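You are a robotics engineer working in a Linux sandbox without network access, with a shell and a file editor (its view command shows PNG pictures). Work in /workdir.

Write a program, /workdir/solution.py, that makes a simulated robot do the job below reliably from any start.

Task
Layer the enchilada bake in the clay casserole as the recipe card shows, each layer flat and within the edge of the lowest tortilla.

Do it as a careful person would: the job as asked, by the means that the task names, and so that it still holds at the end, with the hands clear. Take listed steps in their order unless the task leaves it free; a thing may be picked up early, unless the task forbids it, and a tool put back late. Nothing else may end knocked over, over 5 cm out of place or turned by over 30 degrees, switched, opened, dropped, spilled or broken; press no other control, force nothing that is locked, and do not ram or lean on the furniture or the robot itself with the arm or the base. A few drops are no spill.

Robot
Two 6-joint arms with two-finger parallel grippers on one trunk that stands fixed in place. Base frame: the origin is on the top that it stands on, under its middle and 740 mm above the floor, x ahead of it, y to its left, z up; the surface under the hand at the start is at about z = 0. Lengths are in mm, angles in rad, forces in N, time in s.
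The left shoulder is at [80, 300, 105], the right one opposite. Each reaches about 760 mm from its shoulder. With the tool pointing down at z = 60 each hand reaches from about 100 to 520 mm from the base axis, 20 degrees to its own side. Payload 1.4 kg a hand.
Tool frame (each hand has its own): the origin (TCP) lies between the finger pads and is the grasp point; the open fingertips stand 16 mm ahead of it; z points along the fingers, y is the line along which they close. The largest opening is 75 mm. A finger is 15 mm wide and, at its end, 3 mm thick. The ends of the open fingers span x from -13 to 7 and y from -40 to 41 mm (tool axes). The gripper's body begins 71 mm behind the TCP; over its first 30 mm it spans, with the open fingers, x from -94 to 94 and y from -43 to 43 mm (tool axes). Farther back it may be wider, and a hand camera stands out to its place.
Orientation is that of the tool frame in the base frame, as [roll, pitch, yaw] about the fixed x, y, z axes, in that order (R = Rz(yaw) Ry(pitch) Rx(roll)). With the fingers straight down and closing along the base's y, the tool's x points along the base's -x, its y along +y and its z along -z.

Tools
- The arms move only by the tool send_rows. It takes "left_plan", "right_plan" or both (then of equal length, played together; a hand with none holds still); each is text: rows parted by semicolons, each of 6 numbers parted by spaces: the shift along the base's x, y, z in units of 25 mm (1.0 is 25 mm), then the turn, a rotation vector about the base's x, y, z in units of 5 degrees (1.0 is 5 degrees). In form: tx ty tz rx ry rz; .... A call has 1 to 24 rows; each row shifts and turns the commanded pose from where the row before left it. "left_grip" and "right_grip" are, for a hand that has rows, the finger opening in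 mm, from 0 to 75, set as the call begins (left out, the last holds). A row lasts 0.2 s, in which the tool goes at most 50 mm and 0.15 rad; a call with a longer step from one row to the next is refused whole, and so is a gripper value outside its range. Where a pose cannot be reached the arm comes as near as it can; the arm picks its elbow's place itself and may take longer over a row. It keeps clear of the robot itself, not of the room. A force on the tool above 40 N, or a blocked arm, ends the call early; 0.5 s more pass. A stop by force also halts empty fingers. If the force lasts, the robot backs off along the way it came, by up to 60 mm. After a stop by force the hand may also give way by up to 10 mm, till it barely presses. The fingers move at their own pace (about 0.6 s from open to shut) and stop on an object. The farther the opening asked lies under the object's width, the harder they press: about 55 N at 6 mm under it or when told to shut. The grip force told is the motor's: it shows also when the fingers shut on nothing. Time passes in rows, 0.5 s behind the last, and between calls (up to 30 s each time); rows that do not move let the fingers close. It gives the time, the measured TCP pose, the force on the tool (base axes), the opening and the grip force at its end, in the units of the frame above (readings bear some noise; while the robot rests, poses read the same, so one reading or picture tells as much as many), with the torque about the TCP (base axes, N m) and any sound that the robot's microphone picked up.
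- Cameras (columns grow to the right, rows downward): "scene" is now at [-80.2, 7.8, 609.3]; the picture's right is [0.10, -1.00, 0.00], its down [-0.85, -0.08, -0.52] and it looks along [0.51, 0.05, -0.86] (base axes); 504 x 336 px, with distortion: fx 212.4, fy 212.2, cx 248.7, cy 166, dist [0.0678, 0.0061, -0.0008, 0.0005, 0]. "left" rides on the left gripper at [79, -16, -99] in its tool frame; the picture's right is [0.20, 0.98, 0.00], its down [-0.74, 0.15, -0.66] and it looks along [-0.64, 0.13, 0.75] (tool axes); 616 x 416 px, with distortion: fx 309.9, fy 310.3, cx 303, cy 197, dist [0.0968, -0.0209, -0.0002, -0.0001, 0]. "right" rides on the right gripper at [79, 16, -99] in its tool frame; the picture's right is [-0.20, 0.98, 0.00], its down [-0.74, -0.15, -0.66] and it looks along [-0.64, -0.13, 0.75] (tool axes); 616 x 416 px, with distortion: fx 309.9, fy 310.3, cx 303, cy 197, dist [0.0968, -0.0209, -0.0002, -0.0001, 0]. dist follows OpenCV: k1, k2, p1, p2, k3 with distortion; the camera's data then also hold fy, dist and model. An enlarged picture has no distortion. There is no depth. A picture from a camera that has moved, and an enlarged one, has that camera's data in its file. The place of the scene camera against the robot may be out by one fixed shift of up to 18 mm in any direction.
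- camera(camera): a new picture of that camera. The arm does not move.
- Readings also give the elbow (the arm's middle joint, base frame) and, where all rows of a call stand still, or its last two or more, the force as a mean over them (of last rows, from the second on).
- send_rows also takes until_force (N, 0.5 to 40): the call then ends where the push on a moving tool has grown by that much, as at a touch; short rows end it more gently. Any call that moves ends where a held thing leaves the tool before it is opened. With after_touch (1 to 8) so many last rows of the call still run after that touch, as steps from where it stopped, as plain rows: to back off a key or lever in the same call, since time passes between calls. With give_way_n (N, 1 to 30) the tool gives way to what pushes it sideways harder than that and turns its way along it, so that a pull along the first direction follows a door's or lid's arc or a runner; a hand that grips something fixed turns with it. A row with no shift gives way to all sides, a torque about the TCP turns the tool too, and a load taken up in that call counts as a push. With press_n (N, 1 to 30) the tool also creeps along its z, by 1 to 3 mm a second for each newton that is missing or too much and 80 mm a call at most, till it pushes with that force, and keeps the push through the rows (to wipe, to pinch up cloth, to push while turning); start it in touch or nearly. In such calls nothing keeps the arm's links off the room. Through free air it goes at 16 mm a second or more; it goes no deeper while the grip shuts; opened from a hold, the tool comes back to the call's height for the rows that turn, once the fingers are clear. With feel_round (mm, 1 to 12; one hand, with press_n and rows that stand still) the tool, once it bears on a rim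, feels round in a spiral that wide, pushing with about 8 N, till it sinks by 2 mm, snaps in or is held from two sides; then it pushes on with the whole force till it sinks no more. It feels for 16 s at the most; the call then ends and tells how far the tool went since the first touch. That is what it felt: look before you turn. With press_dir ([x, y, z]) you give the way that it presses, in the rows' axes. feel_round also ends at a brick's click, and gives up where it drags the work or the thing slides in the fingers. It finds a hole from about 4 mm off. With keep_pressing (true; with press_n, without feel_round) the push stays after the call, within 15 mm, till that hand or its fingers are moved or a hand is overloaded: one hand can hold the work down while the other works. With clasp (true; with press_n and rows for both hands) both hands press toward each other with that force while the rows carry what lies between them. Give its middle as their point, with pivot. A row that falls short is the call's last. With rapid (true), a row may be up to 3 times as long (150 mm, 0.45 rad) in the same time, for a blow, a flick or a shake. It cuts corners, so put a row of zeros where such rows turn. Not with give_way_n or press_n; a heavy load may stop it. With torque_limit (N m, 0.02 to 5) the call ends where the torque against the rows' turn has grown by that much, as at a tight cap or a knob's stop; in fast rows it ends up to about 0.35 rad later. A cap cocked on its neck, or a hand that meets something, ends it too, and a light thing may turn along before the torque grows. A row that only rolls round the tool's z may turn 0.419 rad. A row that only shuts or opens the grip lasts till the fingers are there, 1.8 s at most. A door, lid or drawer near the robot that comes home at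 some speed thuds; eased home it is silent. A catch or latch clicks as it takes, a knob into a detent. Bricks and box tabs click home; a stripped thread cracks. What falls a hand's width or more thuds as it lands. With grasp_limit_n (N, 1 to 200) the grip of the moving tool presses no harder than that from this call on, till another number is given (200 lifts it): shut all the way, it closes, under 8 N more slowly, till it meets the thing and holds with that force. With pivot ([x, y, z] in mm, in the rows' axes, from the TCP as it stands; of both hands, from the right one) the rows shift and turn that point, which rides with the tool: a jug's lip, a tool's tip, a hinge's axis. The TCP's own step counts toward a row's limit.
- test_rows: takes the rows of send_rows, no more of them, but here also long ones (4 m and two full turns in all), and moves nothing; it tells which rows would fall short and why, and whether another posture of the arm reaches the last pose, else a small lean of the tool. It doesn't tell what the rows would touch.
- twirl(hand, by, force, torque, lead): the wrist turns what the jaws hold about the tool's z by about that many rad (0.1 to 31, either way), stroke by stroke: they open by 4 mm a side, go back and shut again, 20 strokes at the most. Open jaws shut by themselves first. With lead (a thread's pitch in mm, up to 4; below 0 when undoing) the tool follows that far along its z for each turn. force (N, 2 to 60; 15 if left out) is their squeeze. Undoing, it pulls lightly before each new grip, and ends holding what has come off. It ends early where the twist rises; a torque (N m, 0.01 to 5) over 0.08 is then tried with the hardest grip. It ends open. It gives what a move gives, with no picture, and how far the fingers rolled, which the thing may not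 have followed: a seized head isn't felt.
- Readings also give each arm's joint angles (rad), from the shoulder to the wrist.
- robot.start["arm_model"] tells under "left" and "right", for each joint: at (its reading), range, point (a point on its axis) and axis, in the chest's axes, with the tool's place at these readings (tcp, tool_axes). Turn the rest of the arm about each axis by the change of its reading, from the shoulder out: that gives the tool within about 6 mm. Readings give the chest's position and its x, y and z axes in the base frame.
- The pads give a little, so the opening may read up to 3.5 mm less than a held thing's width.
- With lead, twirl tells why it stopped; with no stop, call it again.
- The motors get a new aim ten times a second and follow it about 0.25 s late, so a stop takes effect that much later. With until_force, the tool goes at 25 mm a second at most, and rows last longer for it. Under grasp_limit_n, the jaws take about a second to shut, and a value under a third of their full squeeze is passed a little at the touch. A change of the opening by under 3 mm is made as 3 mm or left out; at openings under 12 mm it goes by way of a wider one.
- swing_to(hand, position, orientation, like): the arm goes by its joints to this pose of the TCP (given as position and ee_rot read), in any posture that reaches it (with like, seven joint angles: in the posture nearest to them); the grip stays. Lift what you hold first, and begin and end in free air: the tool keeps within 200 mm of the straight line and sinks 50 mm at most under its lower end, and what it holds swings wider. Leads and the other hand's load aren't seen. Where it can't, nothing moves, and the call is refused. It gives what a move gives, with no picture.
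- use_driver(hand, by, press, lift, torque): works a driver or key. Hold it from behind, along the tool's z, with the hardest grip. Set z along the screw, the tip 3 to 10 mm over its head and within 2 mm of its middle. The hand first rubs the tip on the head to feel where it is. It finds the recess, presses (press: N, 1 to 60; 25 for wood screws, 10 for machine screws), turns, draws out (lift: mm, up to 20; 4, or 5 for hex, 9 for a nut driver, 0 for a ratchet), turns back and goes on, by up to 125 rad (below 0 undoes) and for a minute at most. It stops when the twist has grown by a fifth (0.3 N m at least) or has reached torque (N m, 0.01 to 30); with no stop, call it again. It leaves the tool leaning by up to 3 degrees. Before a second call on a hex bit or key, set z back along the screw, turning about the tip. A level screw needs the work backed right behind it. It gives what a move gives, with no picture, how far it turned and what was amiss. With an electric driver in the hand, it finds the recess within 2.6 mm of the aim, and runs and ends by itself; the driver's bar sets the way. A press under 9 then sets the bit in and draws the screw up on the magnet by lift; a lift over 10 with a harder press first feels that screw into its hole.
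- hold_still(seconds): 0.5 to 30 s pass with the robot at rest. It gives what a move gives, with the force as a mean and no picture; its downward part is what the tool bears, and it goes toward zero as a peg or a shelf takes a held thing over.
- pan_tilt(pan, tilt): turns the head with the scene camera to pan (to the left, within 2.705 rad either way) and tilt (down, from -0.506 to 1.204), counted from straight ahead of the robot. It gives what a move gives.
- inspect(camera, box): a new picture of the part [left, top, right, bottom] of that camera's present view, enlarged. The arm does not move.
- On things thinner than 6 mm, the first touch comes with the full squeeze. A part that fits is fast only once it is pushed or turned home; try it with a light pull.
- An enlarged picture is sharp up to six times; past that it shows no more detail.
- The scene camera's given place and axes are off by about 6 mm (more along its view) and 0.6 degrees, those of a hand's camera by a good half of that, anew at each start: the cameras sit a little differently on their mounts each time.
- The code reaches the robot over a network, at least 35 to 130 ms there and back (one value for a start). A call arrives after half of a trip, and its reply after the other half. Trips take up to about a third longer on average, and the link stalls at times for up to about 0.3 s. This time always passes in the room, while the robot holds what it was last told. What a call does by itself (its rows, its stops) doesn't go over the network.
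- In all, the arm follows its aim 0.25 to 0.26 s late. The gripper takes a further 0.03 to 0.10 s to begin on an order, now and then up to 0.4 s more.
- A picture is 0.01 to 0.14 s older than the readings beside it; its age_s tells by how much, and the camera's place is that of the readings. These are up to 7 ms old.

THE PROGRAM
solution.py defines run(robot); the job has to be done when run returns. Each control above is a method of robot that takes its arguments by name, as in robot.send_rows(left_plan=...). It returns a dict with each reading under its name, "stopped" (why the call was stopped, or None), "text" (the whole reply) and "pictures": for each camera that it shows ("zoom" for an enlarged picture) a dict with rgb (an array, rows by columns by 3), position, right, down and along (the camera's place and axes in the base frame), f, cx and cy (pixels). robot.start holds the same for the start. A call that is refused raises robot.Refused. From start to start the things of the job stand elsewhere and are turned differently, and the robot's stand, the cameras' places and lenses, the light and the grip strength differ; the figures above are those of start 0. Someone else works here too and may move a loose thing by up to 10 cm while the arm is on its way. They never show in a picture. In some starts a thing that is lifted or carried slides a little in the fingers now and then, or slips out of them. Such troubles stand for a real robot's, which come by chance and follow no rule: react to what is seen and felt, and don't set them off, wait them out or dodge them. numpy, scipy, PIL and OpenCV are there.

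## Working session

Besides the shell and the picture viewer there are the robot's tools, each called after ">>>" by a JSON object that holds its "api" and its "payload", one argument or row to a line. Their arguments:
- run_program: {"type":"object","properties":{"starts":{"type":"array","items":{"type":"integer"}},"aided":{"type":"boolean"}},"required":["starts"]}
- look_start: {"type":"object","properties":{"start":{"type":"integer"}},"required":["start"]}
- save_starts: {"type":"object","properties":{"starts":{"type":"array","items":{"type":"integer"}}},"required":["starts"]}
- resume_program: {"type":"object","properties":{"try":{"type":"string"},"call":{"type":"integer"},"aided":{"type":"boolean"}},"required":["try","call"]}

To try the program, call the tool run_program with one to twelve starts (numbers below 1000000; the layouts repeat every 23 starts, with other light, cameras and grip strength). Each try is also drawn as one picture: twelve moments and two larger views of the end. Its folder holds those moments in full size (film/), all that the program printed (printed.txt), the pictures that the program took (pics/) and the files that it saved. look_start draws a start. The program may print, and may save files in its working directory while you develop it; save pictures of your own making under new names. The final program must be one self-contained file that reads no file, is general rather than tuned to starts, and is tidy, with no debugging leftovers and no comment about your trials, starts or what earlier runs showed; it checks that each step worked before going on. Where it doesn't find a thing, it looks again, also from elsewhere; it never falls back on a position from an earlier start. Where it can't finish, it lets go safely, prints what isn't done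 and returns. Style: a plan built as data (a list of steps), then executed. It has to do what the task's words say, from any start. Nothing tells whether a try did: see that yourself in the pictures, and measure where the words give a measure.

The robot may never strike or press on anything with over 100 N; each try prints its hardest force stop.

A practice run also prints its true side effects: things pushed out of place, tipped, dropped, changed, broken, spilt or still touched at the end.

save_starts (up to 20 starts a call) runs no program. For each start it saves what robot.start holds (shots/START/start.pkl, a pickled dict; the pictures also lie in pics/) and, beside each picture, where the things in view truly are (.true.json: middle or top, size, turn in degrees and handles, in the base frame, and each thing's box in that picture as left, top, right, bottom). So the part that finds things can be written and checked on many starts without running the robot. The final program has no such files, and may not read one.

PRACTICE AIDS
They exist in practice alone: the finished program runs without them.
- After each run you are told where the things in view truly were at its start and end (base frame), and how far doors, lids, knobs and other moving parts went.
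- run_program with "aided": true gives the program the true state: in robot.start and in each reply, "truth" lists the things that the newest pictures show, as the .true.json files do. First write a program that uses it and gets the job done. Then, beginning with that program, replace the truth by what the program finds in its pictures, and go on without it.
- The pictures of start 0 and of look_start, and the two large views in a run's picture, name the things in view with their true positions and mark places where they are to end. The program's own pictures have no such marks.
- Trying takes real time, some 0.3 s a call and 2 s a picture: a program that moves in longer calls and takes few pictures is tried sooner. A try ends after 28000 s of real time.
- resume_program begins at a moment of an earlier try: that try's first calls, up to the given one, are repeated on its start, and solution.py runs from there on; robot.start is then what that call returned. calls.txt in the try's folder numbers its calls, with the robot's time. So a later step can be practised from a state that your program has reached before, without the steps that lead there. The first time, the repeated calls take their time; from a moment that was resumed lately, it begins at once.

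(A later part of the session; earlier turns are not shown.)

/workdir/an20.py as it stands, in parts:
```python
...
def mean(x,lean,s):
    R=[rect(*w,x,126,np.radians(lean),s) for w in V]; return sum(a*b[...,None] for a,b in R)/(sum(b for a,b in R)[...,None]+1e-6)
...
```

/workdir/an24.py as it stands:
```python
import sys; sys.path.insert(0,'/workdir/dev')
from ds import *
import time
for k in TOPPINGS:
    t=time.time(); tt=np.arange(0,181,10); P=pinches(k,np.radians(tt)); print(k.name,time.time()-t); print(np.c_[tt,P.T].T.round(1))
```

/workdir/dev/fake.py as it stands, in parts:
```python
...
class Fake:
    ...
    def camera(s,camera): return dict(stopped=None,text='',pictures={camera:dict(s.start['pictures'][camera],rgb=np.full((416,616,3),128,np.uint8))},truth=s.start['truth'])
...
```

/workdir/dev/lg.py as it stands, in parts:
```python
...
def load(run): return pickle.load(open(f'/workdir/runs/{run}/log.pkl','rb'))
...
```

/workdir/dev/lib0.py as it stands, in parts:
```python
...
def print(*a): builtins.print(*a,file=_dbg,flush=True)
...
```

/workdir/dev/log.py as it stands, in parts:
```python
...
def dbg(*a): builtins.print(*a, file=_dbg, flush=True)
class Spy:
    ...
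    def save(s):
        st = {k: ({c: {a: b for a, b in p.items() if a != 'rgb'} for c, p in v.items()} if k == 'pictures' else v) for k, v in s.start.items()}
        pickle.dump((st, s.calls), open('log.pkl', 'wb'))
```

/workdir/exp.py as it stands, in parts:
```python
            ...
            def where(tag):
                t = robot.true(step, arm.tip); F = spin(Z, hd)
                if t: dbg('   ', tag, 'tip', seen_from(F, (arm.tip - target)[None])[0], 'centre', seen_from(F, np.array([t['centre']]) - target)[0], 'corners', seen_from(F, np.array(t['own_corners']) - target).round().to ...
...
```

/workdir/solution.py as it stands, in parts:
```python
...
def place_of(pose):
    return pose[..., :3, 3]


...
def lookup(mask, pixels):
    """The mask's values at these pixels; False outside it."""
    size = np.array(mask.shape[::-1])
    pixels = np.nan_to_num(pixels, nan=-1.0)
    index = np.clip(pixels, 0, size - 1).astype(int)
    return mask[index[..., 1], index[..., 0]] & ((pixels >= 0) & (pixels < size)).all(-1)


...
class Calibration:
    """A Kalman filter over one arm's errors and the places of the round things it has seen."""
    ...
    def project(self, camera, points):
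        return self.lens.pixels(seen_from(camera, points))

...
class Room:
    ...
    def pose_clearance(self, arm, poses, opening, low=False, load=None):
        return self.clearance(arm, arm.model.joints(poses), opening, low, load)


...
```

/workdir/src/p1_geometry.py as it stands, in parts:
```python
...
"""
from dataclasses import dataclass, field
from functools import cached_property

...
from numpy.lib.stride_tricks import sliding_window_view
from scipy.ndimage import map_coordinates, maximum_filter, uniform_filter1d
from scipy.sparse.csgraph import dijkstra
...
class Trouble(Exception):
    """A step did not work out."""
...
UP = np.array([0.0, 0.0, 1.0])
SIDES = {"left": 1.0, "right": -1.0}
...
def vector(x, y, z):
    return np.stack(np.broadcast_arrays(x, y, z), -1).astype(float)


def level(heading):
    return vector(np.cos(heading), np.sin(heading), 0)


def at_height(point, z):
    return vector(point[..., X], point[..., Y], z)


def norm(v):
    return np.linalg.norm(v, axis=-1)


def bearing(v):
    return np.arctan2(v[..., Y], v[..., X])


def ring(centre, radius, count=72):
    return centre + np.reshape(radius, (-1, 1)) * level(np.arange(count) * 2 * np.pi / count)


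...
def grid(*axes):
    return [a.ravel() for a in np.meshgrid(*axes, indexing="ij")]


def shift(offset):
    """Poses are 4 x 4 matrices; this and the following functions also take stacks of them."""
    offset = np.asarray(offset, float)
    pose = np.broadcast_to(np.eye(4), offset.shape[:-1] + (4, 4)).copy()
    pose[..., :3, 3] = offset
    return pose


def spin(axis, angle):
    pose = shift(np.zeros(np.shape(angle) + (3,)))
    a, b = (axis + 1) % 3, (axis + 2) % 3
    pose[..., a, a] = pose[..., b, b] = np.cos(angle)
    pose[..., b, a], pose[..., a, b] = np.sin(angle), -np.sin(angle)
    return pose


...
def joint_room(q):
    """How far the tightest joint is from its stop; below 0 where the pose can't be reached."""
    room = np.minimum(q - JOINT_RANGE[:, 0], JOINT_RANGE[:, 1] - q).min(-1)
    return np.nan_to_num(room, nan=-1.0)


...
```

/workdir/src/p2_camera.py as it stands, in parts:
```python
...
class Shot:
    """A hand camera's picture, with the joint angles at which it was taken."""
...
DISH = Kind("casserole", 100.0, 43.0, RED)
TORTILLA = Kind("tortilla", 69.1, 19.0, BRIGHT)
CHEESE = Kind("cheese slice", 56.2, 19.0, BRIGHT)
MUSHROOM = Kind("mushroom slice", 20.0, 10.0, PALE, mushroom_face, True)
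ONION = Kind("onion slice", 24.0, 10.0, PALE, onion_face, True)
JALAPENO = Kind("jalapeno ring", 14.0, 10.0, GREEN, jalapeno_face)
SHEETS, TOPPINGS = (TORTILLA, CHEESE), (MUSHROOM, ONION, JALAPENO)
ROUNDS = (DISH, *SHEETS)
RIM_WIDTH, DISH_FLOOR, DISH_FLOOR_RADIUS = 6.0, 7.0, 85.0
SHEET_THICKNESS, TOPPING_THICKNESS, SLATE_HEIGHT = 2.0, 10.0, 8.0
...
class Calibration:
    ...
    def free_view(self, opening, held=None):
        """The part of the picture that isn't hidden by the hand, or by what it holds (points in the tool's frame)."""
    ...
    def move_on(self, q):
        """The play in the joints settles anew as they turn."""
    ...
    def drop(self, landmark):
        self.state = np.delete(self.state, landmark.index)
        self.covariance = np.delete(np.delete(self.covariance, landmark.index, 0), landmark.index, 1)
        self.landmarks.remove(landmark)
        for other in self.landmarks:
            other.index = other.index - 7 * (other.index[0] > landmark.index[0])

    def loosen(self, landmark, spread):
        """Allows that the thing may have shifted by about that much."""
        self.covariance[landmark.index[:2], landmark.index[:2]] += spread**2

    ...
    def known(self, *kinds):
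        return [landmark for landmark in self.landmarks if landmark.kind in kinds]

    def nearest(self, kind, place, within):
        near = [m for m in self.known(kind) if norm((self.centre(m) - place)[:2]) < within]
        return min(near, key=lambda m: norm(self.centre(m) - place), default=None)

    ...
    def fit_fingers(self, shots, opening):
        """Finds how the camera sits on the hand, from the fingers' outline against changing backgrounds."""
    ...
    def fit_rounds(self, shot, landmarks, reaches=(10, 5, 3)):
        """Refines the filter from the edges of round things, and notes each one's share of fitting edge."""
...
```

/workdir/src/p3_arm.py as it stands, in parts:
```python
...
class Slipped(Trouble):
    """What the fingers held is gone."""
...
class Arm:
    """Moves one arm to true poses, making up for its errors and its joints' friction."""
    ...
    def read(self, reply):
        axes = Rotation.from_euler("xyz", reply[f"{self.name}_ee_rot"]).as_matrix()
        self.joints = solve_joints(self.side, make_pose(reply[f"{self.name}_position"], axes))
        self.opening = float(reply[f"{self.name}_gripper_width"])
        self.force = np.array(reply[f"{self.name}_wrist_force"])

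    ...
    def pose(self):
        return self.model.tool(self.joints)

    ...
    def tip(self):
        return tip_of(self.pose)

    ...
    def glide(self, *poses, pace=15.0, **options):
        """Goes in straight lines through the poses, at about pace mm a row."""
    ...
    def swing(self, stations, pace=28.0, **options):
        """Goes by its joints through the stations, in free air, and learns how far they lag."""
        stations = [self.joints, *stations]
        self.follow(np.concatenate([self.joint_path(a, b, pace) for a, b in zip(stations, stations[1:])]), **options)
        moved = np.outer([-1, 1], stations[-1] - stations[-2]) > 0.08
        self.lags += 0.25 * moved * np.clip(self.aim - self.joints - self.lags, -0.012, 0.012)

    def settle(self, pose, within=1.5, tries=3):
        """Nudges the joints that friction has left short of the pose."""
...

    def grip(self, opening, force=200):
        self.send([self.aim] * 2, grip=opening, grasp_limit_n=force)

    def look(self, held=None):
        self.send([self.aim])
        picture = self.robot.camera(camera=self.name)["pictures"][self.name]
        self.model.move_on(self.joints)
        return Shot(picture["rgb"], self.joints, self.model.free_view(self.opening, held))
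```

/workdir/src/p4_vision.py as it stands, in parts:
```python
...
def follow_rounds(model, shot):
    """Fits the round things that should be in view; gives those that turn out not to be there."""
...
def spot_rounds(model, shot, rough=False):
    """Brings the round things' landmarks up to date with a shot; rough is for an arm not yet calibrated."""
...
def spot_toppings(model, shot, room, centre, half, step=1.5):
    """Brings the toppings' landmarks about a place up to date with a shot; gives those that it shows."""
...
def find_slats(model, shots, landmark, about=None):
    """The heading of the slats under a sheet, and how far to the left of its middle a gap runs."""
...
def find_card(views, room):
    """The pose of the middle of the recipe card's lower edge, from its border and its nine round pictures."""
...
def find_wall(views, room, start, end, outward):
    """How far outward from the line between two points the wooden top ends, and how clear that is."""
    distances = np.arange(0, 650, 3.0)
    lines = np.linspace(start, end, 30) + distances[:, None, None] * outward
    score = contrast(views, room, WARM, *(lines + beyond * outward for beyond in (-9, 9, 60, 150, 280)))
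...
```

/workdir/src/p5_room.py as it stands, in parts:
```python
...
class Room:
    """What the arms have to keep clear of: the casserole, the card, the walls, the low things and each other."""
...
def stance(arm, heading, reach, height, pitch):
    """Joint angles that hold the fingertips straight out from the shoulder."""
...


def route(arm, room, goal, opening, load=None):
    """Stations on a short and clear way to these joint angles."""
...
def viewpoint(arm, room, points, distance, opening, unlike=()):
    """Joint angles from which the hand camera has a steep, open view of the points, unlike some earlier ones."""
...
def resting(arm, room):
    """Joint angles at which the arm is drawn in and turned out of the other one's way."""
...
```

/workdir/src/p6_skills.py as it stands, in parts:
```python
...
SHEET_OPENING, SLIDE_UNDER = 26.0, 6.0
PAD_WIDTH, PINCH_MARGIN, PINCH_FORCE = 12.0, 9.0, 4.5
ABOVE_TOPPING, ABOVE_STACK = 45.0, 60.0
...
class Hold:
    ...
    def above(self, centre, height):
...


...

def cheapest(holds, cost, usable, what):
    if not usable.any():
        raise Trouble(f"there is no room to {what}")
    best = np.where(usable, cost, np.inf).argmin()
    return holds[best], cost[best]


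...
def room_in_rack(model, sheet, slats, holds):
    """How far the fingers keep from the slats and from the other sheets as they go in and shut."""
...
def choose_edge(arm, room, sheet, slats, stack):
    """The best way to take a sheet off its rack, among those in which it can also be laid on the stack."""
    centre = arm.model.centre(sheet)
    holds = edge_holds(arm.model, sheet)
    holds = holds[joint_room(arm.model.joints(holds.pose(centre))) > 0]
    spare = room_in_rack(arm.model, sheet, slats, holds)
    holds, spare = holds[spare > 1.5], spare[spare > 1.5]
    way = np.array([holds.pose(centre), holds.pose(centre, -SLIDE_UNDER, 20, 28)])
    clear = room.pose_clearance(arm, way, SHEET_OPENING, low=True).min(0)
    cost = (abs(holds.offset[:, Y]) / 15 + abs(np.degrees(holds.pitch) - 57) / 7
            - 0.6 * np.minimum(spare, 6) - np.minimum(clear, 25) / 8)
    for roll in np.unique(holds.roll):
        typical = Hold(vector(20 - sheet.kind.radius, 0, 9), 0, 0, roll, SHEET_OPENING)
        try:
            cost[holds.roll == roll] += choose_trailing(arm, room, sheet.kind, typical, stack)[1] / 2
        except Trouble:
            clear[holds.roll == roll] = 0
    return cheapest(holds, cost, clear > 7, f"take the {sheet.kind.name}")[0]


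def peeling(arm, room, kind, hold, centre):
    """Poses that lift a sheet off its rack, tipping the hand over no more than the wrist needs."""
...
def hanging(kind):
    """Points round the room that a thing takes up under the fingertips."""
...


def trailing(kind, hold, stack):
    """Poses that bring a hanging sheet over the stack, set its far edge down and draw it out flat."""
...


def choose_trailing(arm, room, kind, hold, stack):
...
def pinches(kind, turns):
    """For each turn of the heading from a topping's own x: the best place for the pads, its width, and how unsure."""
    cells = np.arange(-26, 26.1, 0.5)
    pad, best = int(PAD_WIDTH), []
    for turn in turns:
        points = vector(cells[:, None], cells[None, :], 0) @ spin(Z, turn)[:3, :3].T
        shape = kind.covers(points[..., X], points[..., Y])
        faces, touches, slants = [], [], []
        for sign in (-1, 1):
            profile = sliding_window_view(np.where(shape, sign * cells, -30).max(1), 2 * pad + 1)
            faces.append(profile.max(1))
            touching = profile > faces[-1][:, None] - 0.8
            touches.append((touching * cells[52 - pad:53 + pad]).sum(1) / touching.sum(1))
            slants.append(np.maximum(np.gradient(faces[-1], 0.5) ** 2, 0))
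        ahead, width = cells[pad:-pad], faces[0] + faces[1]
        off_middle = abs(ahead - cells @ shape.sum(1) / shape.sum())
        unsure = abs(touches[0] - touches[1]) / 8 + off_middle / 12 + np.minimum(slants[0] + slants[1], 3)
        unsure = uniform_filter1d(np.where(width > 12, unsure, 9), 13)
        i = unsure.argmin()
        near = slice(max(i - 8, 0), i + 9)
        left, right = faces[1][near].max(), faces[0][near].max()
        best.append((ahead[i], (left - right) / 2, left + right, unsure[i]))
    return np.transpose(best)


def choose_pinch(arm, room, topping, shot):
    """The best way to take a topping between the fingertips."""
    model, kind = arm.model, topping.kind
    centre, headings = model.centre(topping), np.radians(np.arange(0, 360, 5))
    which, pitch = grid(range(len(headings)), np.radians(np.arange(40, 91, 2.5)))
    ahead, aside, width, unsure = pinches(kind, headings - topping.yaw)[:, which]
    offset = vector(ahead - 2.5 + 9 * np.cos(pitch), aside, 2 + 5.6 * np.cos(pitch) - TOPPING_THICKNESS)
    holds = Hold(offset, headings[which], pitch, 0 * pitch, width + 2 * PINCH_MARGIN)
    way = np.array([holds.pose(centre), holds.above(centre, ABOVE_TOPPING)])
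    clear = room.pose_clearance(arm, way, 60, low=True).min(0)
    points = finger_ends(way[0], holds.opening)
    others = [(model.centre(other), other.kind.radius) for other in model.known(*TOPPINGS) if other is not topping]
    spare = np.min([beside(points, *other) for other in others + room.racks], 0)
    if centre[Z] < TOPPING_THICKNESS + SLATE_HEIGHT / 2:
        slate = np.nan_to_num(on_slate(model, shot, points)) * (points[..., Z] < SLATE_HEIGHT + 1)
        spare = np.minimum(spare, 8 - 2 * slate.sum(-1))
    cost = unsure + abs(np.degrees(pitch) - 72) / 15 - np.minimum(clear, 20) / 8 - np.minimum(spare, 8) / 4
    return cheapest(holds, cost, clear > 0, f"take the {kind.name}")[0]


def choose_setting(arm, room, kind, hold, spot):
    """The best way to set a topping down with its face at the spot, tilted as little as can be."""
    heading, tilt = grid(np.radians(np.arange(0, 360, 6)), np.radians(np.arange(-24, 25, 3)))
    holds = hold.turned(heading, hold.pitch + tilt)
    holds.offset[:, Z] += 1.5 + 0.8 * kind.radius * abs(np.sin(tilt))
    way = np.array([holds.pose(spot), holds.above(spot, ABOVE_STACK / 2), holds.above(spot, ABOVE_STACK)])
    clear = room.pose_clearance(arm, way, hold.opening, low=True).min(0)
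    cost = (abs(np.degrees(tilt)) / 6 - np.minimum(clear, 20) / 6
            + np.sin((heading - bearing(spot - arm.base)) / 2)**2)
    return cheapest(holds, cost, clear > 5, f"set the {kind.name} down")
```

```bash
cd /workdir && python3 - <<'EOF'
p='src/p6_skills.py'; s=open(p).read()
s=s.replace("slants.append(np.maximum(np.gradient(faces[-1], 0.5) ** 2, 0))","slants.append(abs(np.gradient(gaussian_filter1d(faces[-1], 2), 0.5)))")
s=s.replace("np.minimum(slants[0] + slants[1], 3)","np.minimum(slants[0] + slants[1], 3)")
open(p,'w').write(s)
EOF
sed -i 's/^from scipy.ndimage import map_coordinates/from scipy.ndimage import gaussian_filter1d, map_coordinates/' src/p1_geometry.py; python3 an24.py | head -12
cat > src/p7_job.py <<'EOF'


# ------------------------------------------------------------------------------------- the job

RECIPE = [(TORTILLA, 1), (CHEESE, 1), (MUSHROOM, 3), (TORTILLA, 1), (CHEESE, 1), (ONION, 3),
          (TORTILLA, 1), (CHEESE, 1), (JALAPENO, 3)]
SPOT_RING = 33.0
TRIES = 6

# Stances for looking round, in degrees: the turn toward the other arm, the pitch and the roll.
ROLLS = [(0, 72, roll) for roll in (0, 55, 110, -55, -110)]
GLANCES = [[(45, 78, 0), (35, 52, 0), (10, 52, 0), (-25, 62, 0)],
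           [(55, 66, 40), (25, 62, -40), (-5, 46, 40), (-20, 70, -40)]]


@dataclass
class Held:
    arm: Arm
    kind: Kind
    hold: Hold


class Cook:
    """Keeps track of the table and the stack, and carries out the steps."""

    def __init__(self, robot):
        self.arms = [Arm(robot, name) for name in SIDES]
        self.room = Room(self.arms)
        self.busy = self.held = self.lost = None
        self.off_centre, self.height = np.zeros(3), DISH_FLOOR
        self.spots, self.filled = None, []
        self.slat_headings, self.searched, self.failures = {}, {}, []

    # Getting about

    def go(self, arm, goal, opening=None, load=None, pace=34):
        """Brings an arm to these joint angles, after the other one has made way."""
        if arm is not self.busy:
            self.busy = None
            for other in self.arms:
                if other is not arm:
                    self.rest(other)
            self.busy = arm
        arm.swing(route(arm, self.room, goal, max(arm.opening, opening or 0), load), pace, grip=opening)

    def rest(self, arm):
        arm.swing(route(arm, self.room, resting(arm, self.room), arm.opening), 34)

    def view(self, arm, centre, radius, distance, unlike=()):
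        """A shot of a place with the fingers shut, so that they hide little."""
        self.go(arm, viewpoint(arm, self.room, ring(centre, radius, 20), distance, 0, unlike), 0)
        return arm.look()

    def glance(self, arm, stances, opening):
        shots = []
        for turn, pitch, roll in stances:
            joints = stance(arm, -arm.side * np.radians(turn), 225, 195, pitch)
            joints[5] = np.radians(roll)
            arm.swing([joints], 36, grip=opening)
            shots.append(arm.look())
        return shots

    # Finding things

    def places(self, *kinds):
        """Where either arm has seen things of these kinds, each thing once."""
        places = []
        for arm in self.arms:
            places += [place for place in map(arm.model.centre, arm.model.known(*kinds))
                       if all(norm(place - other) > 1.2 * kinds[0].radius for other in places)]
        return places

    def forget(self, kind, place):
        for arm in self.arms:
            if landmark := arm.model.nearest(kind, place, 1.3 * kind.radius):
                arm.model.drop(landmark)

    def survey(self):
        """Calibrates both arms, and finds the casserole, the sheets, the card and the walls."""
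        views, room = [], self.room
        for first, stances in zip((True, False), GLANCES):
            for arm in self.arms:
                model, shots = arm.model, []
                if first:
                    shots = self.glance(arm, ROLLS, 75)
                    model.fit_fingers(shots, arm.opening)
                    shots = [Shot(shot.rgb, shot.joints, model.free_view(arm.opening)) for shot in shots]
                shots += self.glance(arm, stances, 0)
                for shot in 2 * shots:
                    model.move_on(shot.joints)
                    spot_rounds(model, shot, rough=True)
                views += [(model, shot) for shot in shots]
            room.dish, room.card = next(iter(self.places(DISH)), None), None
            room.card, clearness = find_card(views, room)
            if room.dish is not None and clearness > 0.25:
                break
        else:
            raise Trouble("the casserole or the recipe card is not to be seen")
        right = [view for view in views if view[0].side < 0]
        room.right_wall = -350 - find_wall(right, room, vector(150, -350, 0), vector(650, -350, 0), vector(0, -1, 0))[0]
        room.back_wall = 500 + find_wall(right, room, vector(500, room.right_wall + 20, 0),
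                                         vector(500, room.right_wall + 400, 0), vector(1, 0, 0))[0]
        room.racks = [(place, kind.radius + 24) for kind in SHEETS for place in self.places(kind)]

    def search(self, kind):
        """Looks over the table, place by place, till a thing of this kind is known."""
        room = self.room
        places = vector(*grid(np.arange(140, 740, 150), np.arange(-750, 760, 150)), 10)
        reach = np.array([norm(places - arm.base) + 70 * arm.side for arm in self.arms])
        usable = (room.distance(places) > -20) & (reach.min(0) < 640) & (reach.min(0) > 120)
        for _ in range(2 * usable.sum()):
            if self.places(kind):
                return
            akin = self.places(*(TOPPINGS if kind in TOPPINGS else ROUNDS)) or [room.dish]
            hint = np.mean(akin, 0) if self.lost is None else self.lost
            looks = np.array([len(self.searched.get(index, ())) for index in range(len(places))])
            index = np.where(usable, norm(places - hint) + reach.min(0) * 0.3 + 350 * looks, np.inf).argmin()
            arm, earlier = self.arms[reach[:, index].argmin()], self.searched.setdefault(index, [])
            try:
                shot = self.view(arm, places[index], 110, 260, earlier)
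            except Trouble:
                usable[index] = False
                continue
            earlier.append(shot.joints)
            spot_rounds(arm.model, shot)
            spot_toppings(arm.model, shot, room, places[index], 240)
        raise Trouble(f"no {kind.name} is to be seen")

    def choose(self, kind):
        """The thing of this kind that is easiest to fetch, and the arm for it."""
        def cost(arm, place):
            reach, to_dish = norm((place - arm.base)[:2]), norm((self.room.dish - arm.base)[:2])
            failed = sum(other is arm and norm(there - place) < 30 for other, there in self.failures)
            return abs(reach - 340) + 3 * max(reach - 560, 0) + 2 * max(to_dish - 500, 0) + 160 * failed

        self.search(kind)
        choice = min(((arm, place) for arm in self.arms for place in self.places(kind)), key=lambda pair: cost(*pair))
        self.failures.append(choice)
        return choice

    def find_dish(self, arm):
        """Has the arm look at the casserole till it knows where that stands."""
        earlier = []
        for distance in (270, 270, 330, 330):
            shot = self.view(arm, self.room.dish, DISH.radius, distance, earlier)
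            earlier.append(shot.joints)
            if self.sight_dish(arm, shot):
                return shot
        raise Trouble("the casserole is not where it was")

    def sight_dish(self, arm, shot):
        """Whether the shot shows the casserole; notes where."""
        spot_rounds(arm.model, shot)
        dishes = sorted(arm.model.known(DISH), key=lambda dish: dish.support)
        for dish in dishes[:-1]:
            arm.model.drop(dish)
        if dishes:
            place = arm.model.centre(dishes[-1])
            if norm(place - self.room.dish) > 30:
                self.forget(DISH, self.room.dish)
            self.room.dish = place
        return bool(dishes) and dishes[-1].support > 0.45

    def stack(self, arm):
        """The middle of the stack's top, as this arm sees it."""
        dishes = arm.model.known(DISH)
        return at_height((arm.model.centre(dishes[0]) if dishes else self.room.dish) + self.off_centre, self.height)

    # Sheets

    def take_sheet(self, kind):
        arm, place = self.choose(kind)
        model, shots = arm.model, []
        if not any(dish.support > 0.45 for dish in model.known(DISH)):
            self.find_dish(arm)
        for _ in range(2):
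            shots.append(self.view(arm, place, kind.radius + 35, 250, [shot.joints for shot in shots]))
            spot_rounds(model, shots[-1])
        sheet = model.nearest(kind, place, 45)
        if sheet is None:
            self.forget(kind, place)
            raise Trouble(f"the {kind.name} is not where it was")
        row = self.places(kind)
        about = bearing(row[1] - row[0]) + np.pi / 2 if kind is CHEESE and len(row) > 1 else self.slat_headings.get(kind)
        slats = find_slats(model, shots, sheet, about)
        hold = choose_edge(arm, self.room, sheet, slats, self.stack(arm))

        self.go(arm, model.joints(hold.pose(model.centre(sheet), -SLIDE_UNDER, 20, 28)), SHEET_OPENING)
        arm.glide(hold.pose(model.centre(sheet), -SLIDE_UNDER, out=26), pace=10)
        if sheet in follow_rounds(model, arm.look()):
            raise Trouble(f"the {kind.name} has been moved")
        centre = model.centre(sheet)
        arm.creep(hold.pose(centre, -SLIDE_UNDER, out=16))
        arm.glide(hold.pose(centre, -SLIDE_UNDER), hold.pose(centre), pace=5)
        arm.settle(hold.pose(centre), 2, 1)
        arm.grip(0)
        model.loosen(sheet, 4)
        follow_rounds(model, arm.look())
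        offset = (arm.tip - model.centre(sheet)) @ spin(Z, hold.heading)[:3, :3]
        self.forget(kind, centre)
        self.lost = centre
        if arm.opening < SHEET_THICKNESS / 3:
            raise Trouble(f"the fingers missed the {kind.name}")
        self.held = Held(arm, kind, replace(hold, offset=at_height(offset, 9)))
        self.slat_headings[kind] = slats[0]
        arm.glide(*peeling(arm, self.room, kind, hold, centre), pace=12)

    def lay_sheet(self, kind):
        arm = self.held.arm
        hold = choose_trailing(arm, self.room, kind, self.held.hold, self.stack(arm))[0]
        self.go(arm, arm.model.joints(trailing(kind, hold, self.stack(arm))[0]), load=hanging(kind), pace=20)
        self.check_hold(SHEET_THICKNESS)
        aimed = self.stack(arm)
        self.sight_dish(arm, arm.look())
        if norm(self.stack(arm) - aimed) > 25:
            raise Trouble("the casserole has been moved")
        arm.glide(*trailing(kind, hold, self.stack(arm))[1:4], pace=8)
        follow_rounds(arm.model, arm.look())
        stack = self.stack(arm)
        arm.creep(hold.pose(stack))
        self.check_hold(SHEET_THICKNESS)
        arm.grip(12)
        self.held = self.lost = None
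        arm.glide(hold.pose(stack, out=22), hold.pose(stack, up=50, out=30), pace=10)

    def check_hold(self, width):
        if self.held.arm.opening < width / 3:
            raise Slipped(f"the {self.held.kind.name} has slipped from the fingers")

    def add_sheet(self, kind):
        if not self.held:
            self.take_sheet(kind)
        self.lay_sheet(kind)

    def check_sheet(self, kind):
        arm = self.busy
        shot = self.find_dish(arm)
        if self.height == DISH_FLOOR:
            model = arm.model
            sheet = model.add(replace(kind, tint=(0, 1, 0)), self.stack(arm) + SHEET_THICKNESS * UP)
            model.fit_rounds(shot, [sheet], (16, 8, 4, 3))
            if sheet.support > 0.5:
                self.off_centre = at_height(model.centre(sheet) - self.stack(arm), 0)
            model.drop(sheet)
        self.height += SHEET_THICKNESS

    # Toppings

    def take_topping(self, kind):
        arm, place = self.choose(kind)
        model, room = arm.model, self.room
        if not any(dish.support > 0.45 for dish in model.known(DISH)):
            self.find_dish(arm)
        shot = self.view(arm, place, 45, 190)
        follow_rounds(model, shot)
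        topping = model.nearest(kind, place, 40) if spot_toppings(model, shot, room, place, 140, 1.0) else None
        self.lost = place
        if topping is None:
            self.forget(kind, place)
            raise Trouble(f"the {kind.name} is not where it was")
        hold, yaw = choose_pinch(arm, room, topping, shot), topping.yaw
        place = model.centre(topping)
        self.go(arm, model.joints(hold.above(place, ABOVE_TOPPING)), min(hold.opening, 75))
        shown = spot_toppings(model, arm.look(), room, place, 130, 1.0)
        if topping not in shown or np.cos(topping.yaw - yaw) < 0.85:
            raise Trouble(f"the {kind.name} has been moved")
        centre = model.centre(topping)
        arm.creep(hold.above(centre, 16), pace=10)
        arm.creep(hold.pose(centre))
        offset = (arm.tip - centre) @ spin(Z, hold.heading)[:3, :3]
        arm.grip(0, PINCH_FORCE)
        self.forget(kind, centre)
        if arm.opening < 14:
            raise Trouble(f"the fingers missed the {kind.name}")
        offset[Y] = hold.offset[Y]
        self.held = Held(arm, kind, replace(hold, offset=offset, opening=arm.opening + 12))
        arm.glide(hold.above(centre, ABOVE_TOPPING), pace=12)

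    def set_topping(self, kind):
        arm, room = self.held.arm, self.room
        if self.spots is None:
            self.spots = SPOT_RING * level(bearing(arm.base - room.dish) + np.arange(3) * 2 * np.pi / 3)
        options = []
        for index in set(range(len(self.spots))) - set(self.filled):
            lift = self.spots[index] + TOPPING_THICKNESS * UP
            with suppress(Trouble):
                options.append((*choose_setting(arm, room, kind, self.held.hold, self.stack(arm) + lift), index, lift))
        if not options:
            raise Trouble(f"there is no room to set the {kind.name} down")
        hold, _, index, lift = min(options, key=lambda option: option[1])
        aimed = self.stack(arm) + lift
        self.go(arm, arm.model.joints(hold.above(aimed, ABOVE_STACK)), load=hanging(kind), pace=26)
        self.check_hold(hold.opening - 12)
        self.sight_dish(arm, arm.look())
        spot = self.stack(arm) + lift
        if norm(spot - aimed) > 25:
            raise Trouble("the casserole has been moved")
        arm.creep(hold.pose(spot), pace=10)
        self.check_hold(hold.opening - 12)
        arm.grip(hold.opening)
        self.held = self.lost = None
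        self.filled.append(index)
        arm.glide(hold.above(spot, ABOVE_STACK), pace=12)
        arm.look()

    def add_topping(self, kind):
        if not self.held:
            self.take_topping(kind)
        self.set_topping(kind)

    def check_toppings(self, kind):
        self.find_dish(self.busy)
        self.height += TOPPING_THICKNESS
        self.filled = []

    # Troubles and the end

    def back_off(self):
        """Lifts the working hand clear after a step has gone wrong."""
        arm = self.busy
        if arm is None:
            return
        if not self.held and arm.opening < 10:
            arm.grip(14)
        for height in (50, 25, 10):
            poses = np.array([shift(vector(0, 0, height) - back * height * level(bearing(arm.tip - arm.base))) @ arm.pose
                              for back in (0, 0.4, 0.8)])
            usable = joint_room(arm.model.joints(poses)) > 0.01
            if usable.any() and arm.tip[Z] < 80:
                arm.glide(poses[usable.argmax()], pace=10)
                return

    def attempt(self, step):
        """Whether the step worked, after some tries if need be."""
        for _ in range(TRIES):
            try:
                step.action(self, *step.arguments)
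                self.failures = []
                return True
            except Trouble as trouble:
                print(f"{step.words}: {trouble}")
                if isinstance(trouble, Slipped):
                    self.held, self.lost = None, self.busy.tip
                with suppress(Trouble):
                    self.back_off()
        return False

    def clear_hands(self):
        for arm in self.arms:
            self.rest(arm)


@dataclass
class Step:
    words: str
    action: object
    arguments: tuple = ()


def make_plan():
    plan = [Step("look over the table", Cook.survey)]
    for layer, (kind, count) in enumerate(RECIPE, 1):
        add, check = (Cook.add_sheet, Cook.check_sheet) if kind in SHEETS else (Cook.add_topping, Cook.check_toppings)
        plan += [Step(f"layer {layer}, {kind.name} {piece} of {count}", add, (kind,)) for piece in range(1, count + 1)]
        plan.append(Step(f"check layer {layer}", check, (kind,)))
    return plan + [Step("take the hands away", Cook.clear_hands)]


def run(robot):
    cook, plan = Cook(robot), make_plan()
    for done, step in enumerate(plan):
        if not cook.attempt(step):
            print("Not done:", "; ".join(step.words for step in plan[done:]))
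            return
    print("The bake is layered.")
EOF
python3 - <<'EOF'
p='/workdir/src/p1_geometry.py'; s=open(p).read()
s=s.replace("from dataclasses import dataclass, field\n","from contextlib import suppress\nfrom dataclasses import dataclass, field, replace\n")
open(p,'w').write(s)
p='/workdir/src/p3_arm.py'; s=open(p).read()
s=s.replace('''    def grip(self''','''    def creep(self, pose, pace=6.0):
        self.glide(pose, pace=pace)
        self.settle(pose, tries=2)

    def grip(self''')
open(p,'w').write(s)
EOF
```

```text
mushroom slice 0.012593746185302734
[[  0.   10.   20.   30.   40.   50.   60.   70.   80.   90.  100.  110.  120.  130.  140.  150.  160.  170.  180. ]
 [  0.    1.    0.   -1.5  -4.    7.    4.5   3.5   2.    1.5   2.    3.5   4.5   7.   -4.   -1.5   0.    1.    0. ]
 [  0.2  -0.2  -0.5  -0.2   0.2   0.   -0.5  -0.8  -0.5   0.    0.5   0.8   0.5   0.   -0.2   0.2   0.5   0.2  -0.2]
 [ 34.5  35.5  36.   35.5  34.5  35.   36.   37.5  38.   38.   38.   37.5  36.   35.   34.5  35.5  36.   35.5  34.5]
 [  0.2   0.2   0.2   0.6   1.1   1.3   0.8   0.5   0.3   0.2   0.3   0.5   0.8   1.3   1.1   0.6   0.2   0.2   0.2]]
onion slice 0.009249210357666016
[[  0.   10.   20.   30.   40.   50.   60.   70.   80.   90.  100.  110.  120.  130.  140.  150.  160.  170.  180. ]
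 [  0.   -4.5  -3.   -3.5  -6.5   4.    0.5  -0.5  -2.5  -4.   -2.5  -0.5   0.5   4.   -6.5  -3.5  -3.   -4.5   0. ]
 [  0.   -0.5  -1.2  -2.   -1.8  -4.5  -4.2  -3.   -1.8   0.    1.8   3.    4.2   4.5   1.8   2.    1.2   0.5   0.2]
 [ 21.   23.   25.5  28.   30.5  38.   40.5  42.   43.5  43.   43.5  42.   40.5  38.   30.5  28.   25.5  23.   21.5]
 [  0.2   0.8   1.3   1.6   2.1   1.6   1.1   0.7   0.5   0.3   0.5   0.7   1.1   1.6   2.1   1.6   1.3   0.8   0.3]]
```

```bash
cd /workdir && cat > dev/tail.py <<'EOF'
import inspect as _inspect, traceback
_run = run
def print(*a): builtins.print(*a); dbg('  >>', *a)
def _r(v, n=0): return str(np.round(np.asarray(v, float), n).astype(int if n == 0 else float).tolist()).replace(' ', '')
def _truth(robot, kind, near):
    L = [t for t in robot.truth or [] if kind.name[:4] in t['name'] or (kind is DISH and 'cass' in t['name'])]
    return min(L, key=lambda t: norm((np.array(t['centre']) - near) * [1, 1, 3]), default=None)
def _err(robot, m, l):
    t = _truth(robot, l.kind, m.centre(l))
    return l.kind.name[:2] + (_r((m.centre(l) - t['centre'] - 5 * UP)[:3 if l.kind in TOPPINGS else 2]) if t else '?')
def _hook(owner, name, after):
    old = getattr(owner, name) if owner else globals()[name]
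    def new(*a, **k):
        r = old(*a, **k); after(r, *a, **k); return r
    setattr(owner, name, new) if owner else globals().__setitem__(name, new)
def _hooks(robot):
    S = robot.S = dict(cook=None, all=list(robot.truth or []))
    _hook(Cook, '__init__', lambda r, c, rb: S.update(cook=c))
    def looked(shot, arm, *a, **k):
        c, m = S['cook'], arm.model
        fn = [f.function for f in _inspect.stack(0) if hasattr(Cook, f.function)]
        S['all'] += [t for t in robot.truth or [] if not any(o['name'] == t['name'] and norm(np.array(o['centre']) - t['centre']) < 8 for o in S['all'])]
        robot.snaps.append(dict(i=len(robot.calls) - 1, fn=fn, h=arm.name, q=shot.joints, w=arm.opening, state=m.state.copy(), cov=m.covariance.astype(np.float32),
                                marks=[(l.kind.name, l.index, l.yaw, l.support) for l in m.landmarks], height=c.height, off=c.off_centre, step=robot.tag,
                                held=c.held and c.held.kind.name, room=(c.room.dish, c.room.card, c.room.back_wall, c.room.right_wall, list(c.room.racks))))
    _hook(Arm, 'look', looked)
    old = Cook.attempt
    def attempt(c, step):
        robot.tag = step.words; dbg('==', step.words, 't', round(robot.time), 'cpu', round(time.process_time())); return old(c, step)
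    Cook.attempt = attempt
    def surveyed(r, c):
        keep, robot.truth = robot.truth, S['all']
        dbg('  ', *[a.name[0] + ': ' + ' '.join(_err(robot, a.model, l) for l in a.model.landmarks) for a in c.arms], 'card', _r(place_of(c.room.card)[:2]), 'walls', c.room.right_wall, c.room.back_wall)
        robot.truth = keep
    _hook(Cook, 'survey', surveyed)
    _hook(None, 'find_card', lambda r, *a: dbg('   card', round(r[1], 2)))
    _hook(None, 'find_wall', lambda r, *a: dbg('   wall', round(r[1], 2)))
    _hook(None, 'find_slats', lambda r, m, sh, l, ab: dbg('   slats', _r(np.degrees(r[0])), 'gap', r[1], 'racks', [t['yaw'] for t in S['all'] if 'rack' in t['name']][:2], _err(robot, m, l)))
    def hold(h): return 'hd %s p %s r %s off %s w %s' % (*(_r(np.degrees(v)) for v in (h.heading, h.pitch, h.roll)), _r(h.offset, 1), _r(h.opening))
    _hook(None, 'choose_edge', lambda h, arm, room, l, sl, st: dbg('   edge', arm.name, _r(arm.model.centre(l)), hold(h), 'spare', _r(room_in_rack(arm.model, l, sl, h), 1)))
    _hook(None, 'choose_pinch', lambda h, arm, room, l, sh: dbg('   pinch', arm.name, _r(arm.model.centre(l)), _err(robot, arm.model, l), 'turn', _r(np.degrees(h.heading - l.yaw) % 180), hold(h),
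          'clear', _r(room.pose_clearance(arm, h.pose(arm.model.centre(l))[None], 60, True))))
    def gripped(r, arm, w, f=200):
        dbg('   grip', _r(w), '->', arm.opening, 'tip', _r(arm.tip, 1), 'hd', _r(np.degrees(bearing(arm.pose[:3, 2]))), 'p', _r(np.degrees(np.arcsin(-arm.pose[2, 2]))), 'F', _r(arm.force), robot.calls[-1][3].get(arm.name + '_gripper_force'))
    _hook(Arm, 'grip', gripped)
    _hook(Cook, 'take_sheet', lambda r, c, k: dbg('   held', _r(c.held.hold.offset, 1), 'tip', _r(c.held.arm.tip), c.held.arm.opening))
    _hook(Cook, 'take_topping', lambda r, c, k: dbg('   held', _r(c.held.hold.offset, 1), c.held.arm.opening))
    def result(r, c, kind):
        d = _truth(robot, DISH, c.room.dish)
        if not d: return
        d = np.array(d['centre'], float)
        L = [t for t in robot.truth if kind.name[:4] in t['name'] and norm((t['centre'] - d)[:2]) < 110]
        dbg('   RESULT', 'dish', _r((c.busy.model.centre(c.busy.model.known(DISH)[0]) - d)[:2]), 'off', _r(c.off_centre[:2], 1), 'h', c.height,
            *[_r(t['centre'] - at_height(d, 0)) + (' top %s open %s' % (t.get('top_z'), t.get('lies_open')) if kind in SHEETS else ' tilt %s' % t.get('tilt')) for t in L])
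    _hook(Cook, 'check_sheet', result); _hook(Cook, 'check_toppings', result)
def run(robot):
    robot = Spy(robot); robot.snaps = []; _hooks(robot)
    try: _run(robot)
    except Exception: dbg(traceback.format_exc())
    dbg('end', robot.time, 'calls', len(robot.calls), 'pics', len(robot.snaps), 'cpu', round(time.process_time())); robot.save(); pickle.dump(robot.snaps, open('snaps.pkl', 'wb'))
EOF
cat > mk.sh <<'EOF'
#!/bin/bash
cat src/p*.py dev/log.py $1 dev/tail.py > solution.py
EOF
cat > dev/dry.py <<'EOF'
"""Planning-only run: kinematic robot, perception replaced by the truth."""
import sys,os,glob,pickle,time; sys.path.insert(0,'/workdir/dev')
n=int(sys.argv[1]); os.makedirs(f'/workdir/tmp/f{n}',exist_ok=True); os.chdir(f'/workdir/tmp/f{n}')
exec(''.join(open(f).read() for f in sorted(glob.glob('/workdir/src/p*.py'))+['/workdir/dev/log.py','/workdir/dev/tail.py']))
from fake import Fake
T=[t for t in pickle.load(open('/workdir/tmp/layouts.pkl','rb'))[n%23]]
rng=np.random.default_rng(n)
KINDS={'tort':TORTILLA,'chee':CHEESE,'cass':DISH,'mush':MUSHROOM,'onio':ONION,'jala':JALAPENO}
W=[(k,np.array(t['centre'],float),np.radians(t.get('yaw',0))) for t in T for s,k in KINDS.items() if s in t['name']]
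W=[(k,at_height(c,k.height) if k in ROUNDS else c+5*UP,y) for k,c,y in W]
for k in TOPPINGS:
    if sum(w[0] is k for w in W)<3: W.append((k,[w[1] for w in W if w[0] is DISH][0]*[1,1,0]+[150,-330,10],0.))
dish=[c for k,c,y in W if k is DISH][0]; dx,dy=(-90,-350) if dish[1]<-100 else (0,-100) if dish[1]<80 else (0,0)
def see(m,shot,kinds,far):
    cam=m.camera(shot.joints); out=[]
    for k,c,y in W:
        if k in kinds and lookup(shot.free,m.project(cam,ring(c,k.radius,12))).mean()>.5 and norm(c-place_of(cam))<far:
            l=m.nearest(k,c,5) or m.add(k,c); l.yaw,l.support=y,1; out.append(l)
    return out
def spot_rounds(m,shot,rough=False): see(m,shot,ROUNDS,450)
def follow_rounds(m,shot): return []
def spot_toppings(m,shot,room,c,half,step=1): return see(m,shot,TOPPINGS,380)
def on_slate(m,shot,p): return np.zeros(p.shape[:-1])
def find_card(v,r): return shift([547+dx,126+dy,0]),1
def find_wall(v,r,a,b,o): return ((-350-(-475+dy)) if o[1] else 250+dx*2/3),1
def find_slats(m,sh,l,about):
    rack=[t for t in T if ('long' if l.kind is CHEESE else 'square') in t['name']]
    return (np.radians(rack[0]['yaw']+90) if rack else 0.),rng.uniform(-22,22)
Calibration.fit_fingers=lambda *a:None; Calibration.fit_rounds=lambda *a:None
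_f=Cook.forget
def forget(c,k,p):
    if c.busy.tip[Z]<30: W[:]=[w for w in W if not(w[0] is k and norm(w[1]-p)<10)]
    _f(c,k,p)
Cook.forget=forget
for nm in ('check_sheet',): pass
run(Fake(n))
EOF
sed -i 's/(25 if a.get(.grasp_limit_n.,200)<50 else 2)/(25 if a.get("grasp_limit_n",200)<50 else 2)/; s/if h+._grip. in a: s.r\[h+._gripper_width.\]=a\[h+._grip.\] or (/if h+"_grip" in a: s.r[h+"_gripper_width"]=a[h+"_grip"] or ("grasp_limit_n" in a)*(/' dev/fake.py; grep -n grip dev/fake.py
export OMP_NUM_THREADS=1; time python3 dev/dry.py 0 >/dev/null; cut -c1-190 tmp/f0/dbg.txt | head -70
```

```text
19:            if h+"_grip" in a: s.r[h+"_gripper_width"]=a[h+"_grip"] or ("grasp_limit_n" in a)*(25 if a.get("grasp_limit_n",200)<50 else 2)
== look over the table t 0 cpu 0
   card 1
   wall 1
   wall 1
   l: to[0,0] to[0,0] ca[0,0] ch[0,0] to[0,0] r: ch[0,0] ch[0,0] ch[0,0] card [547,126] walls -475 750.0
== layer 1, tortilla 1 of 1 t 69 cpu 1
   slats -5 gap 6.0263142421439895 racks [] to[0,0]
   edge left [273,527,19] hd 350 p 57 r -90 off [-53.7,0.0,-3.4] w 26 spare 4.7
   grip 0 -> 2.0 tip [220.7,537.5,18.7] hd 23 p 52 F [0,0,0] 0.1
   held [-53.3,1.3,9.0] tip [260,530,153] 2.0
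   grip 12 -> 12.0 tip [305.9,156.5,16.4] hd 20 p 65 F [0,0,0] 0.1
== check layer 1 t 113 cpu 2
   RESULT dish [0,0] off [0.0,0.0] h 9.0
== layer 2, cheese slice 1 of 1 t 116 cpu 2
   slats -11 gap -10.129384594389705 racks [] ch[0,0]
   edge right [282,-118,19] hd 160 p 57 r 90 off [-40.8,0.0,-3.4] w 26 spare 4.7
   grip 0 -> 2.0 tip [319.3,-130.6,16.5] hd 127 p 52 F [1,0,0] 0.1
   held [-39.4,-1.0,9.0] tip [283,-119,130] 2.0
   grip 12 -> 12.0 tip [330.4,95.2,19.2] hd 20 p 57 F [1,0,0] 0.1
== check layer 2 t 165 cpu 3
   RESULT dish [0,0] off [0.0,0.0] h 11.0
== layer 3, mushroom slice 1 of 3 t 168 cpu 3
   pinch right [414,-219,18] mu[0,0,0] turn 175 hd 85 p 72 r 0 off [0.7,0.0,-6.3] w 53 clear [68]
   grip 0 -> 25.0 tip [412.3,-217.1,8.6] hd 87 p 72 F [1,0,0] 0.1
   held [1.7,0.0,-9.4] 25.0
   grip 37 -> 37.0 tip [335.4,101.2,9.2] hd 53 p 73 F [1,0,0] 0.1
== layer 3, mushroom slice 2 of 3 t 240 cpu 4
   pinch right [414,-299,18] mu[0,0,0] turn 163 hd 80 p 72 r 0 off [0.7,0.5,-6.3] w 54 clear [40]
   grip 0 -> 25.0 tip [412.3,-296.7,8.8] hd 81 p 72 F [1,0,0] 0.1
   held [2.0,0.5,-9.2] 25.0
   grip 37 -> 37.0 tip [339.6,159.0,10.0] hd 59 p 70 F [1,0,0] 0.1
== layer 3, mushroom slice 3 of 3 t 276 cpu 5
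   pinch right [544,-336,18] mu[0,0,0] turn 17 hd 300 p 72 r 0 off [-0.3,0.5,-6.3] w 54 clear [50]
   grip 0 -> 25.0 tip [543.2,-335.9,7.9] hd -61 p 73 F [1,0,0] 0.1
   held [-0.5,0.5,-10.1] 25.0
   grip 37 -> 37.0 tip [384.1,125.6,9.1] hd 54 p 70 F [1,0,0] 0.1
== check layer 3 t 308 cpu 5
   RESULT dish [0,0] off [0.0,0.0] h 21.0
== layer 4, tortilla 1 of 1 t 313 cpu 5
   slats -5 gap -20.197164946807433 racks [] to[0,0]
   edge left [413,432,19] hd 345 p 57 r -90 off [-52.7,12.0,-3.4] w 26 spare 5.0
   grip 0 -> 2.0 tip [363.2,457.2,15.3] hd 18 p 53 F [0,0,0] 0.1
   held [-54.6,11.5,9.0] tip [405,447,153] 2.0
   grip 12 -> 12.0 tip [310.1,166.4,30.2] hd 2 p 53 F [0,0,0] 0.1
== check layer 4 t 355 cpu 6
   RESULT dish [0,0] off [0.0,0.0] h 23.0
== layer 5, cheese slice 1 of 1 t 357 cpu 6
   slats -11 gap -21.27278403674472 racks [] ch[0,0]
   edge right [256,-248,19] hd 155 p 65 r 90 off [-41.9,6.0,-4.0] w 26 spare 5.6
   grip 0 -> 2.0 tip [291.0,-269.8,15.4] hd 115 p 59 F [1,0,0] 0.1
   held [-40.9,5.0,9.0] tip [255,-254,130] 2.0
   grip 12 -> 12.0 tip [324.6,97.5,33.1] hd 23 p 53 F [1,0,0] 0.1
== check layer 5 t 402 cpu 8
   RESULT dish [0,0] off [0.0,0.0] h 25.0
== layer 6, onion slice 1 of 3 t 405 cpu 8
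   pinch right [511,-141,18] on[0,0,0] turn 179 hd 40 p 72 r 0 off [0.2,0.0,-6.3] w 40 clear [32]
   grip 0 -> 25.0 tip [510.0,-140.3,8.0] hd 41 p 73 F [1,0,0] 0.1
   held [-0.4,0.0,-10.0] 25.0
   grip 37 -> 37.0 tip [334.3,99.7,22.7] hd 53 p 73 F [1,0,0] 0.1
== layer 6, onion slice 2 of 3 t 437 cpu 8
   pinch right [498,-63,10] on[0,0,0] turn 90 hd 20 p 70 r 0 off [-3.4,0.0,-6.1] w 61 clear [21]
   grip 0 -> 25.0 tip [493.8,-64.7,0.1] hd 19 p 70 F [1,0,0] 0.1
   held [-4.5,0.0,-9.9] 25.0
   grip 37 -> 37.0 tip [336.6,153.4,22.5] hd 59 p 70 F [1,0,0] 0.1
== layer 6, onion slice 3 of 3 t 467 cpu 9
   pinch right [596,-124,10] on[0,0,0] turn 172 hd 80 p 48 r 0 off [6.6,-0.5,-4.2] w 41 clear [10]
   grip 0 -> 25.0 tip [596.3,-116.6,1.5] hd 81 p 48 F [1,0,0] 0.1
   held [7.4,-0.5,-8.5] 25.0
   grip 37 -> 37.0 tip [390.7,133.8,27.6] hd 54 p 47 F [1,0,0] 0.1
== check layer 6 t 506 cpu 10
real	0m14.251s
user	0m13.333s
sys	0m0.829s
```

```bash
cd /workdir && python3 - <<'EOF'
p='src/p6_skills.py'; s=open(p).read()
s=s.replace('''            - 0.6 * np.minimum(spare, 6) - np.minimum(clear, 25) / 8)''','''            + awkward(arm, holds, centre) - 0.6 * np.minimum(spare, 6) - np.minimum(clear, 25) / 8)''')
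s=s.replace('''    cost = (abs(np.degrees(tilt)) / 6 - np.minimum(clear, 20) / 6
            + np.sin((heading - bearing(spot - arm.base)) / 2)**2)
''','''    cost = abs(np.degrees(tilt)) / 6 + awkward(arm, holds, spot) - np.minimum(clear, 20) / 6
''')
s=s.replace('''    cost = unsure + abs(np.degrees(pitch) - 72) / 15 - np.minimum(clear, 20) / 8 - np.minimum(spare, 8) / 4
''','''    cost = (unsure + abs(np.degrees(pitch) - 72) / 15 + awkward(arm, holds, centre) / 2
            - np.minimum(clear, 20) / 8 - np.minimum(spare, 8) / 4)
''')
s=s.replace('''def cheapest(''','''def awkward(arm, holds, place):
    """From 0 where the fingers point away from the shoulder to 1 where they point back at it."""
    return np.sin((holds.heading - bearing(place - arm.base)) / 2)**2


def cheapest(''')
open(p,'w').write(s)
EOF
cat > dryall.sh <<'EOF'
#!/bin/bash
export OMP_NUM_THREADS=1
seq 0 22 | xargs -P2 -I{} sh -c 'python3 /workdir/dev/dry.py {} >/dev/null 2>&1'
for n in $(seq 0 22); do echo "$n: $(tail -1 /workdir/tmp/f$n/dbg.txt) minp $(grep pinch /workdir/tmp/f$n/dbg.txt | sed 's/.* p \([0-9]*\) .*clear \[\(.*\)\]/\1(\2)/' | sort -n | head -2 | tr '\n' ' ') left $(grep -c 'pinch left' /workdir/tmp/f$n/dbg.txt)"; grep -E ">>|Error" /workdir/tmp/f$n/dbg.txt | grep -v layered | cut -c1-120 | uniq -c | head -5; done
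EOF
chmod +x dryall.sh; time ./dryall.sh
```

```text
0: end 711.8000000000222 calls 502 pics 105 cpu 14 minp 48(10) 68(58)  left 0
1: end 768.8000000000314 calls 520 pics 109 cpu 15 minp 55(21) 60(42)  left 0
2: end 915.4000000000551 calls 625 pics 139 cpu 20 minp 50(17) 50(17)  left 1
3: end 474.79999999998904 calls 309 pics 73 cpu 11 minp 58(21) 60(20)  left 0
      6   >> layer 4, tortilla 1 of 1: there is no room to lay the tortilla
      1   >> Not done: layer 4, tortilla 1 of 1; check layer 4; layer 5, cheese slice 1 of 1; check layer 5; layer 6, onion slic
4: end 916.4000000000591 calls 621 pics 135 cpu 17 minp 45(4) 55(19)  left 1
5: end 758.0000000000297 calls 527 pics 110 cpu 13 minp 53(22) 68(52)  left 0
6: end 738.4000000000254 calls 526 pics 111 cpu 12 minp 65(53) 70(20)  left 0
      1   >> layer 9, jalapeno ring 1 of 3: the left camera can't get a view
7: end 808.2000000000377 calls 593 pics 133 cpu 17 minp 53(17) 65(50)  left 1
      3   >> layer 9, jalapeno ring 3 of 3: there is no room to take the jalapeno ring
      1   >> layer 9, jalapeno ring 3 of 3: the left camera can't get a view
      1   >> layer 9, jalapeno ring 3 of 3: there is no room to take the jalapeno ring
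      1   >> layer 9, jalapeno ring 3 of 3: the left camera can't get a view
      1   >> Not done: layer 9, jalapeno ring 3 of 3; check layer 9; take the hands away
8: end 709.4000000000217 calls 506 pics 106 cpu 13 minp 65(22) 65(53)  left 0
9: end 251.7999999999957 calls 188 pics 46 cpu 5 minp 72(27)  left 0
      3   >> layer 3, mushroom slice 2 of 3: there is no room to take the mushroom slice
      1   >> layer 3, mushroom slice 2 of 3: the left camera can't get a view
      1   >> layer 3, mushroom slice 2 of 3: there is no room to take the mushroom slice
      1   >> layer 3, mushroom slice 2 of 3: the left camera can't get a view
      1   >> Not done: layer 3, mushroom slice 2 of 3; layer 3, mushroom slice 3 of 3; check layer 3; layer 4, tortilla 1 of 1; 
10: end 763.60000000003 calls 521 pics 111 cpu 13 minp 58(26) 60(22)  left 1
11: end 730.800000000025 calls 530 pics 115 cpu 12 minp 72(20) 72(24)  left 2
12: end 741.600000000027 calls 523 pics 109 cpu 12 minp 55(19) 60(22)  left 1
13: end 740.8000000000269 calls 507 pics 106 cpu 12 minp 55(29) 63(21)  left 0
      1   >> layer 6, onion slice 2 of 3: the left camera can't get a view
14: end 732.4000000000246 calls 512 pics 108 cpu 12 minp 45(3) 63(21)  left 0
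15: end 925.600000000056 calls 642 pics 143 cpu 16 minp 58(24) 63(46)  left 1
16: end 717.0000000000226 calls 521 pics 111 cpu 12 minp 53(17) 63(22)  left 0
      1   >> layer 6, onion slice 1 of 3: the left camera can't get a view
      1   >> layer 9, jalapeno ring 3 of 3: the left camera can't get a view
17: end 728.4000000000252 calls 512 pics 107 cpu 12 minp 55(25) 72(22)  left 1
18: end 767.40000000003 calls 528 pics 110 cpu 11 minp 63(38) 63(45)  left 1
19: end 716.2000000000229 calls 500 pics 105 cpu 13 minp 60(34) 63(45)  left 0
20: end 745.6000000000271 calls 526 pics 112 cpu 12 minp 55(20) 58(26)  left 0
      1   >> layer 9, jalapeno ring 2 of 3: the left camera can't get a view
      1   >> layer 9, jalapeno ring 3 of 3: the left camera can't get a view
21: end 760.2000000000309 calls 526 pics 111 cpu 12 minp 53(20) 63(38)  left 0
      1   >> layer 6, onion slice 3 of 3: the left camera can't get a view
22: end 698.0000000000203 calls 486 pics 104 cpu 18 minp 60(21) 72(24)  left 1
      1   >> layer 9, jalapeno ring 3 of 3: the jalapeno ring is not where it was
      5   >> layer 9, jalapeno ring 3 of 3: no jalapeno ring is to be seen
      1   >> Not done: layer 9, jalapeno ring 3 of 3; check layer 9; take the hands away
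real	2m41.553s
user	4m53.125s
sys	0m14.777s
```

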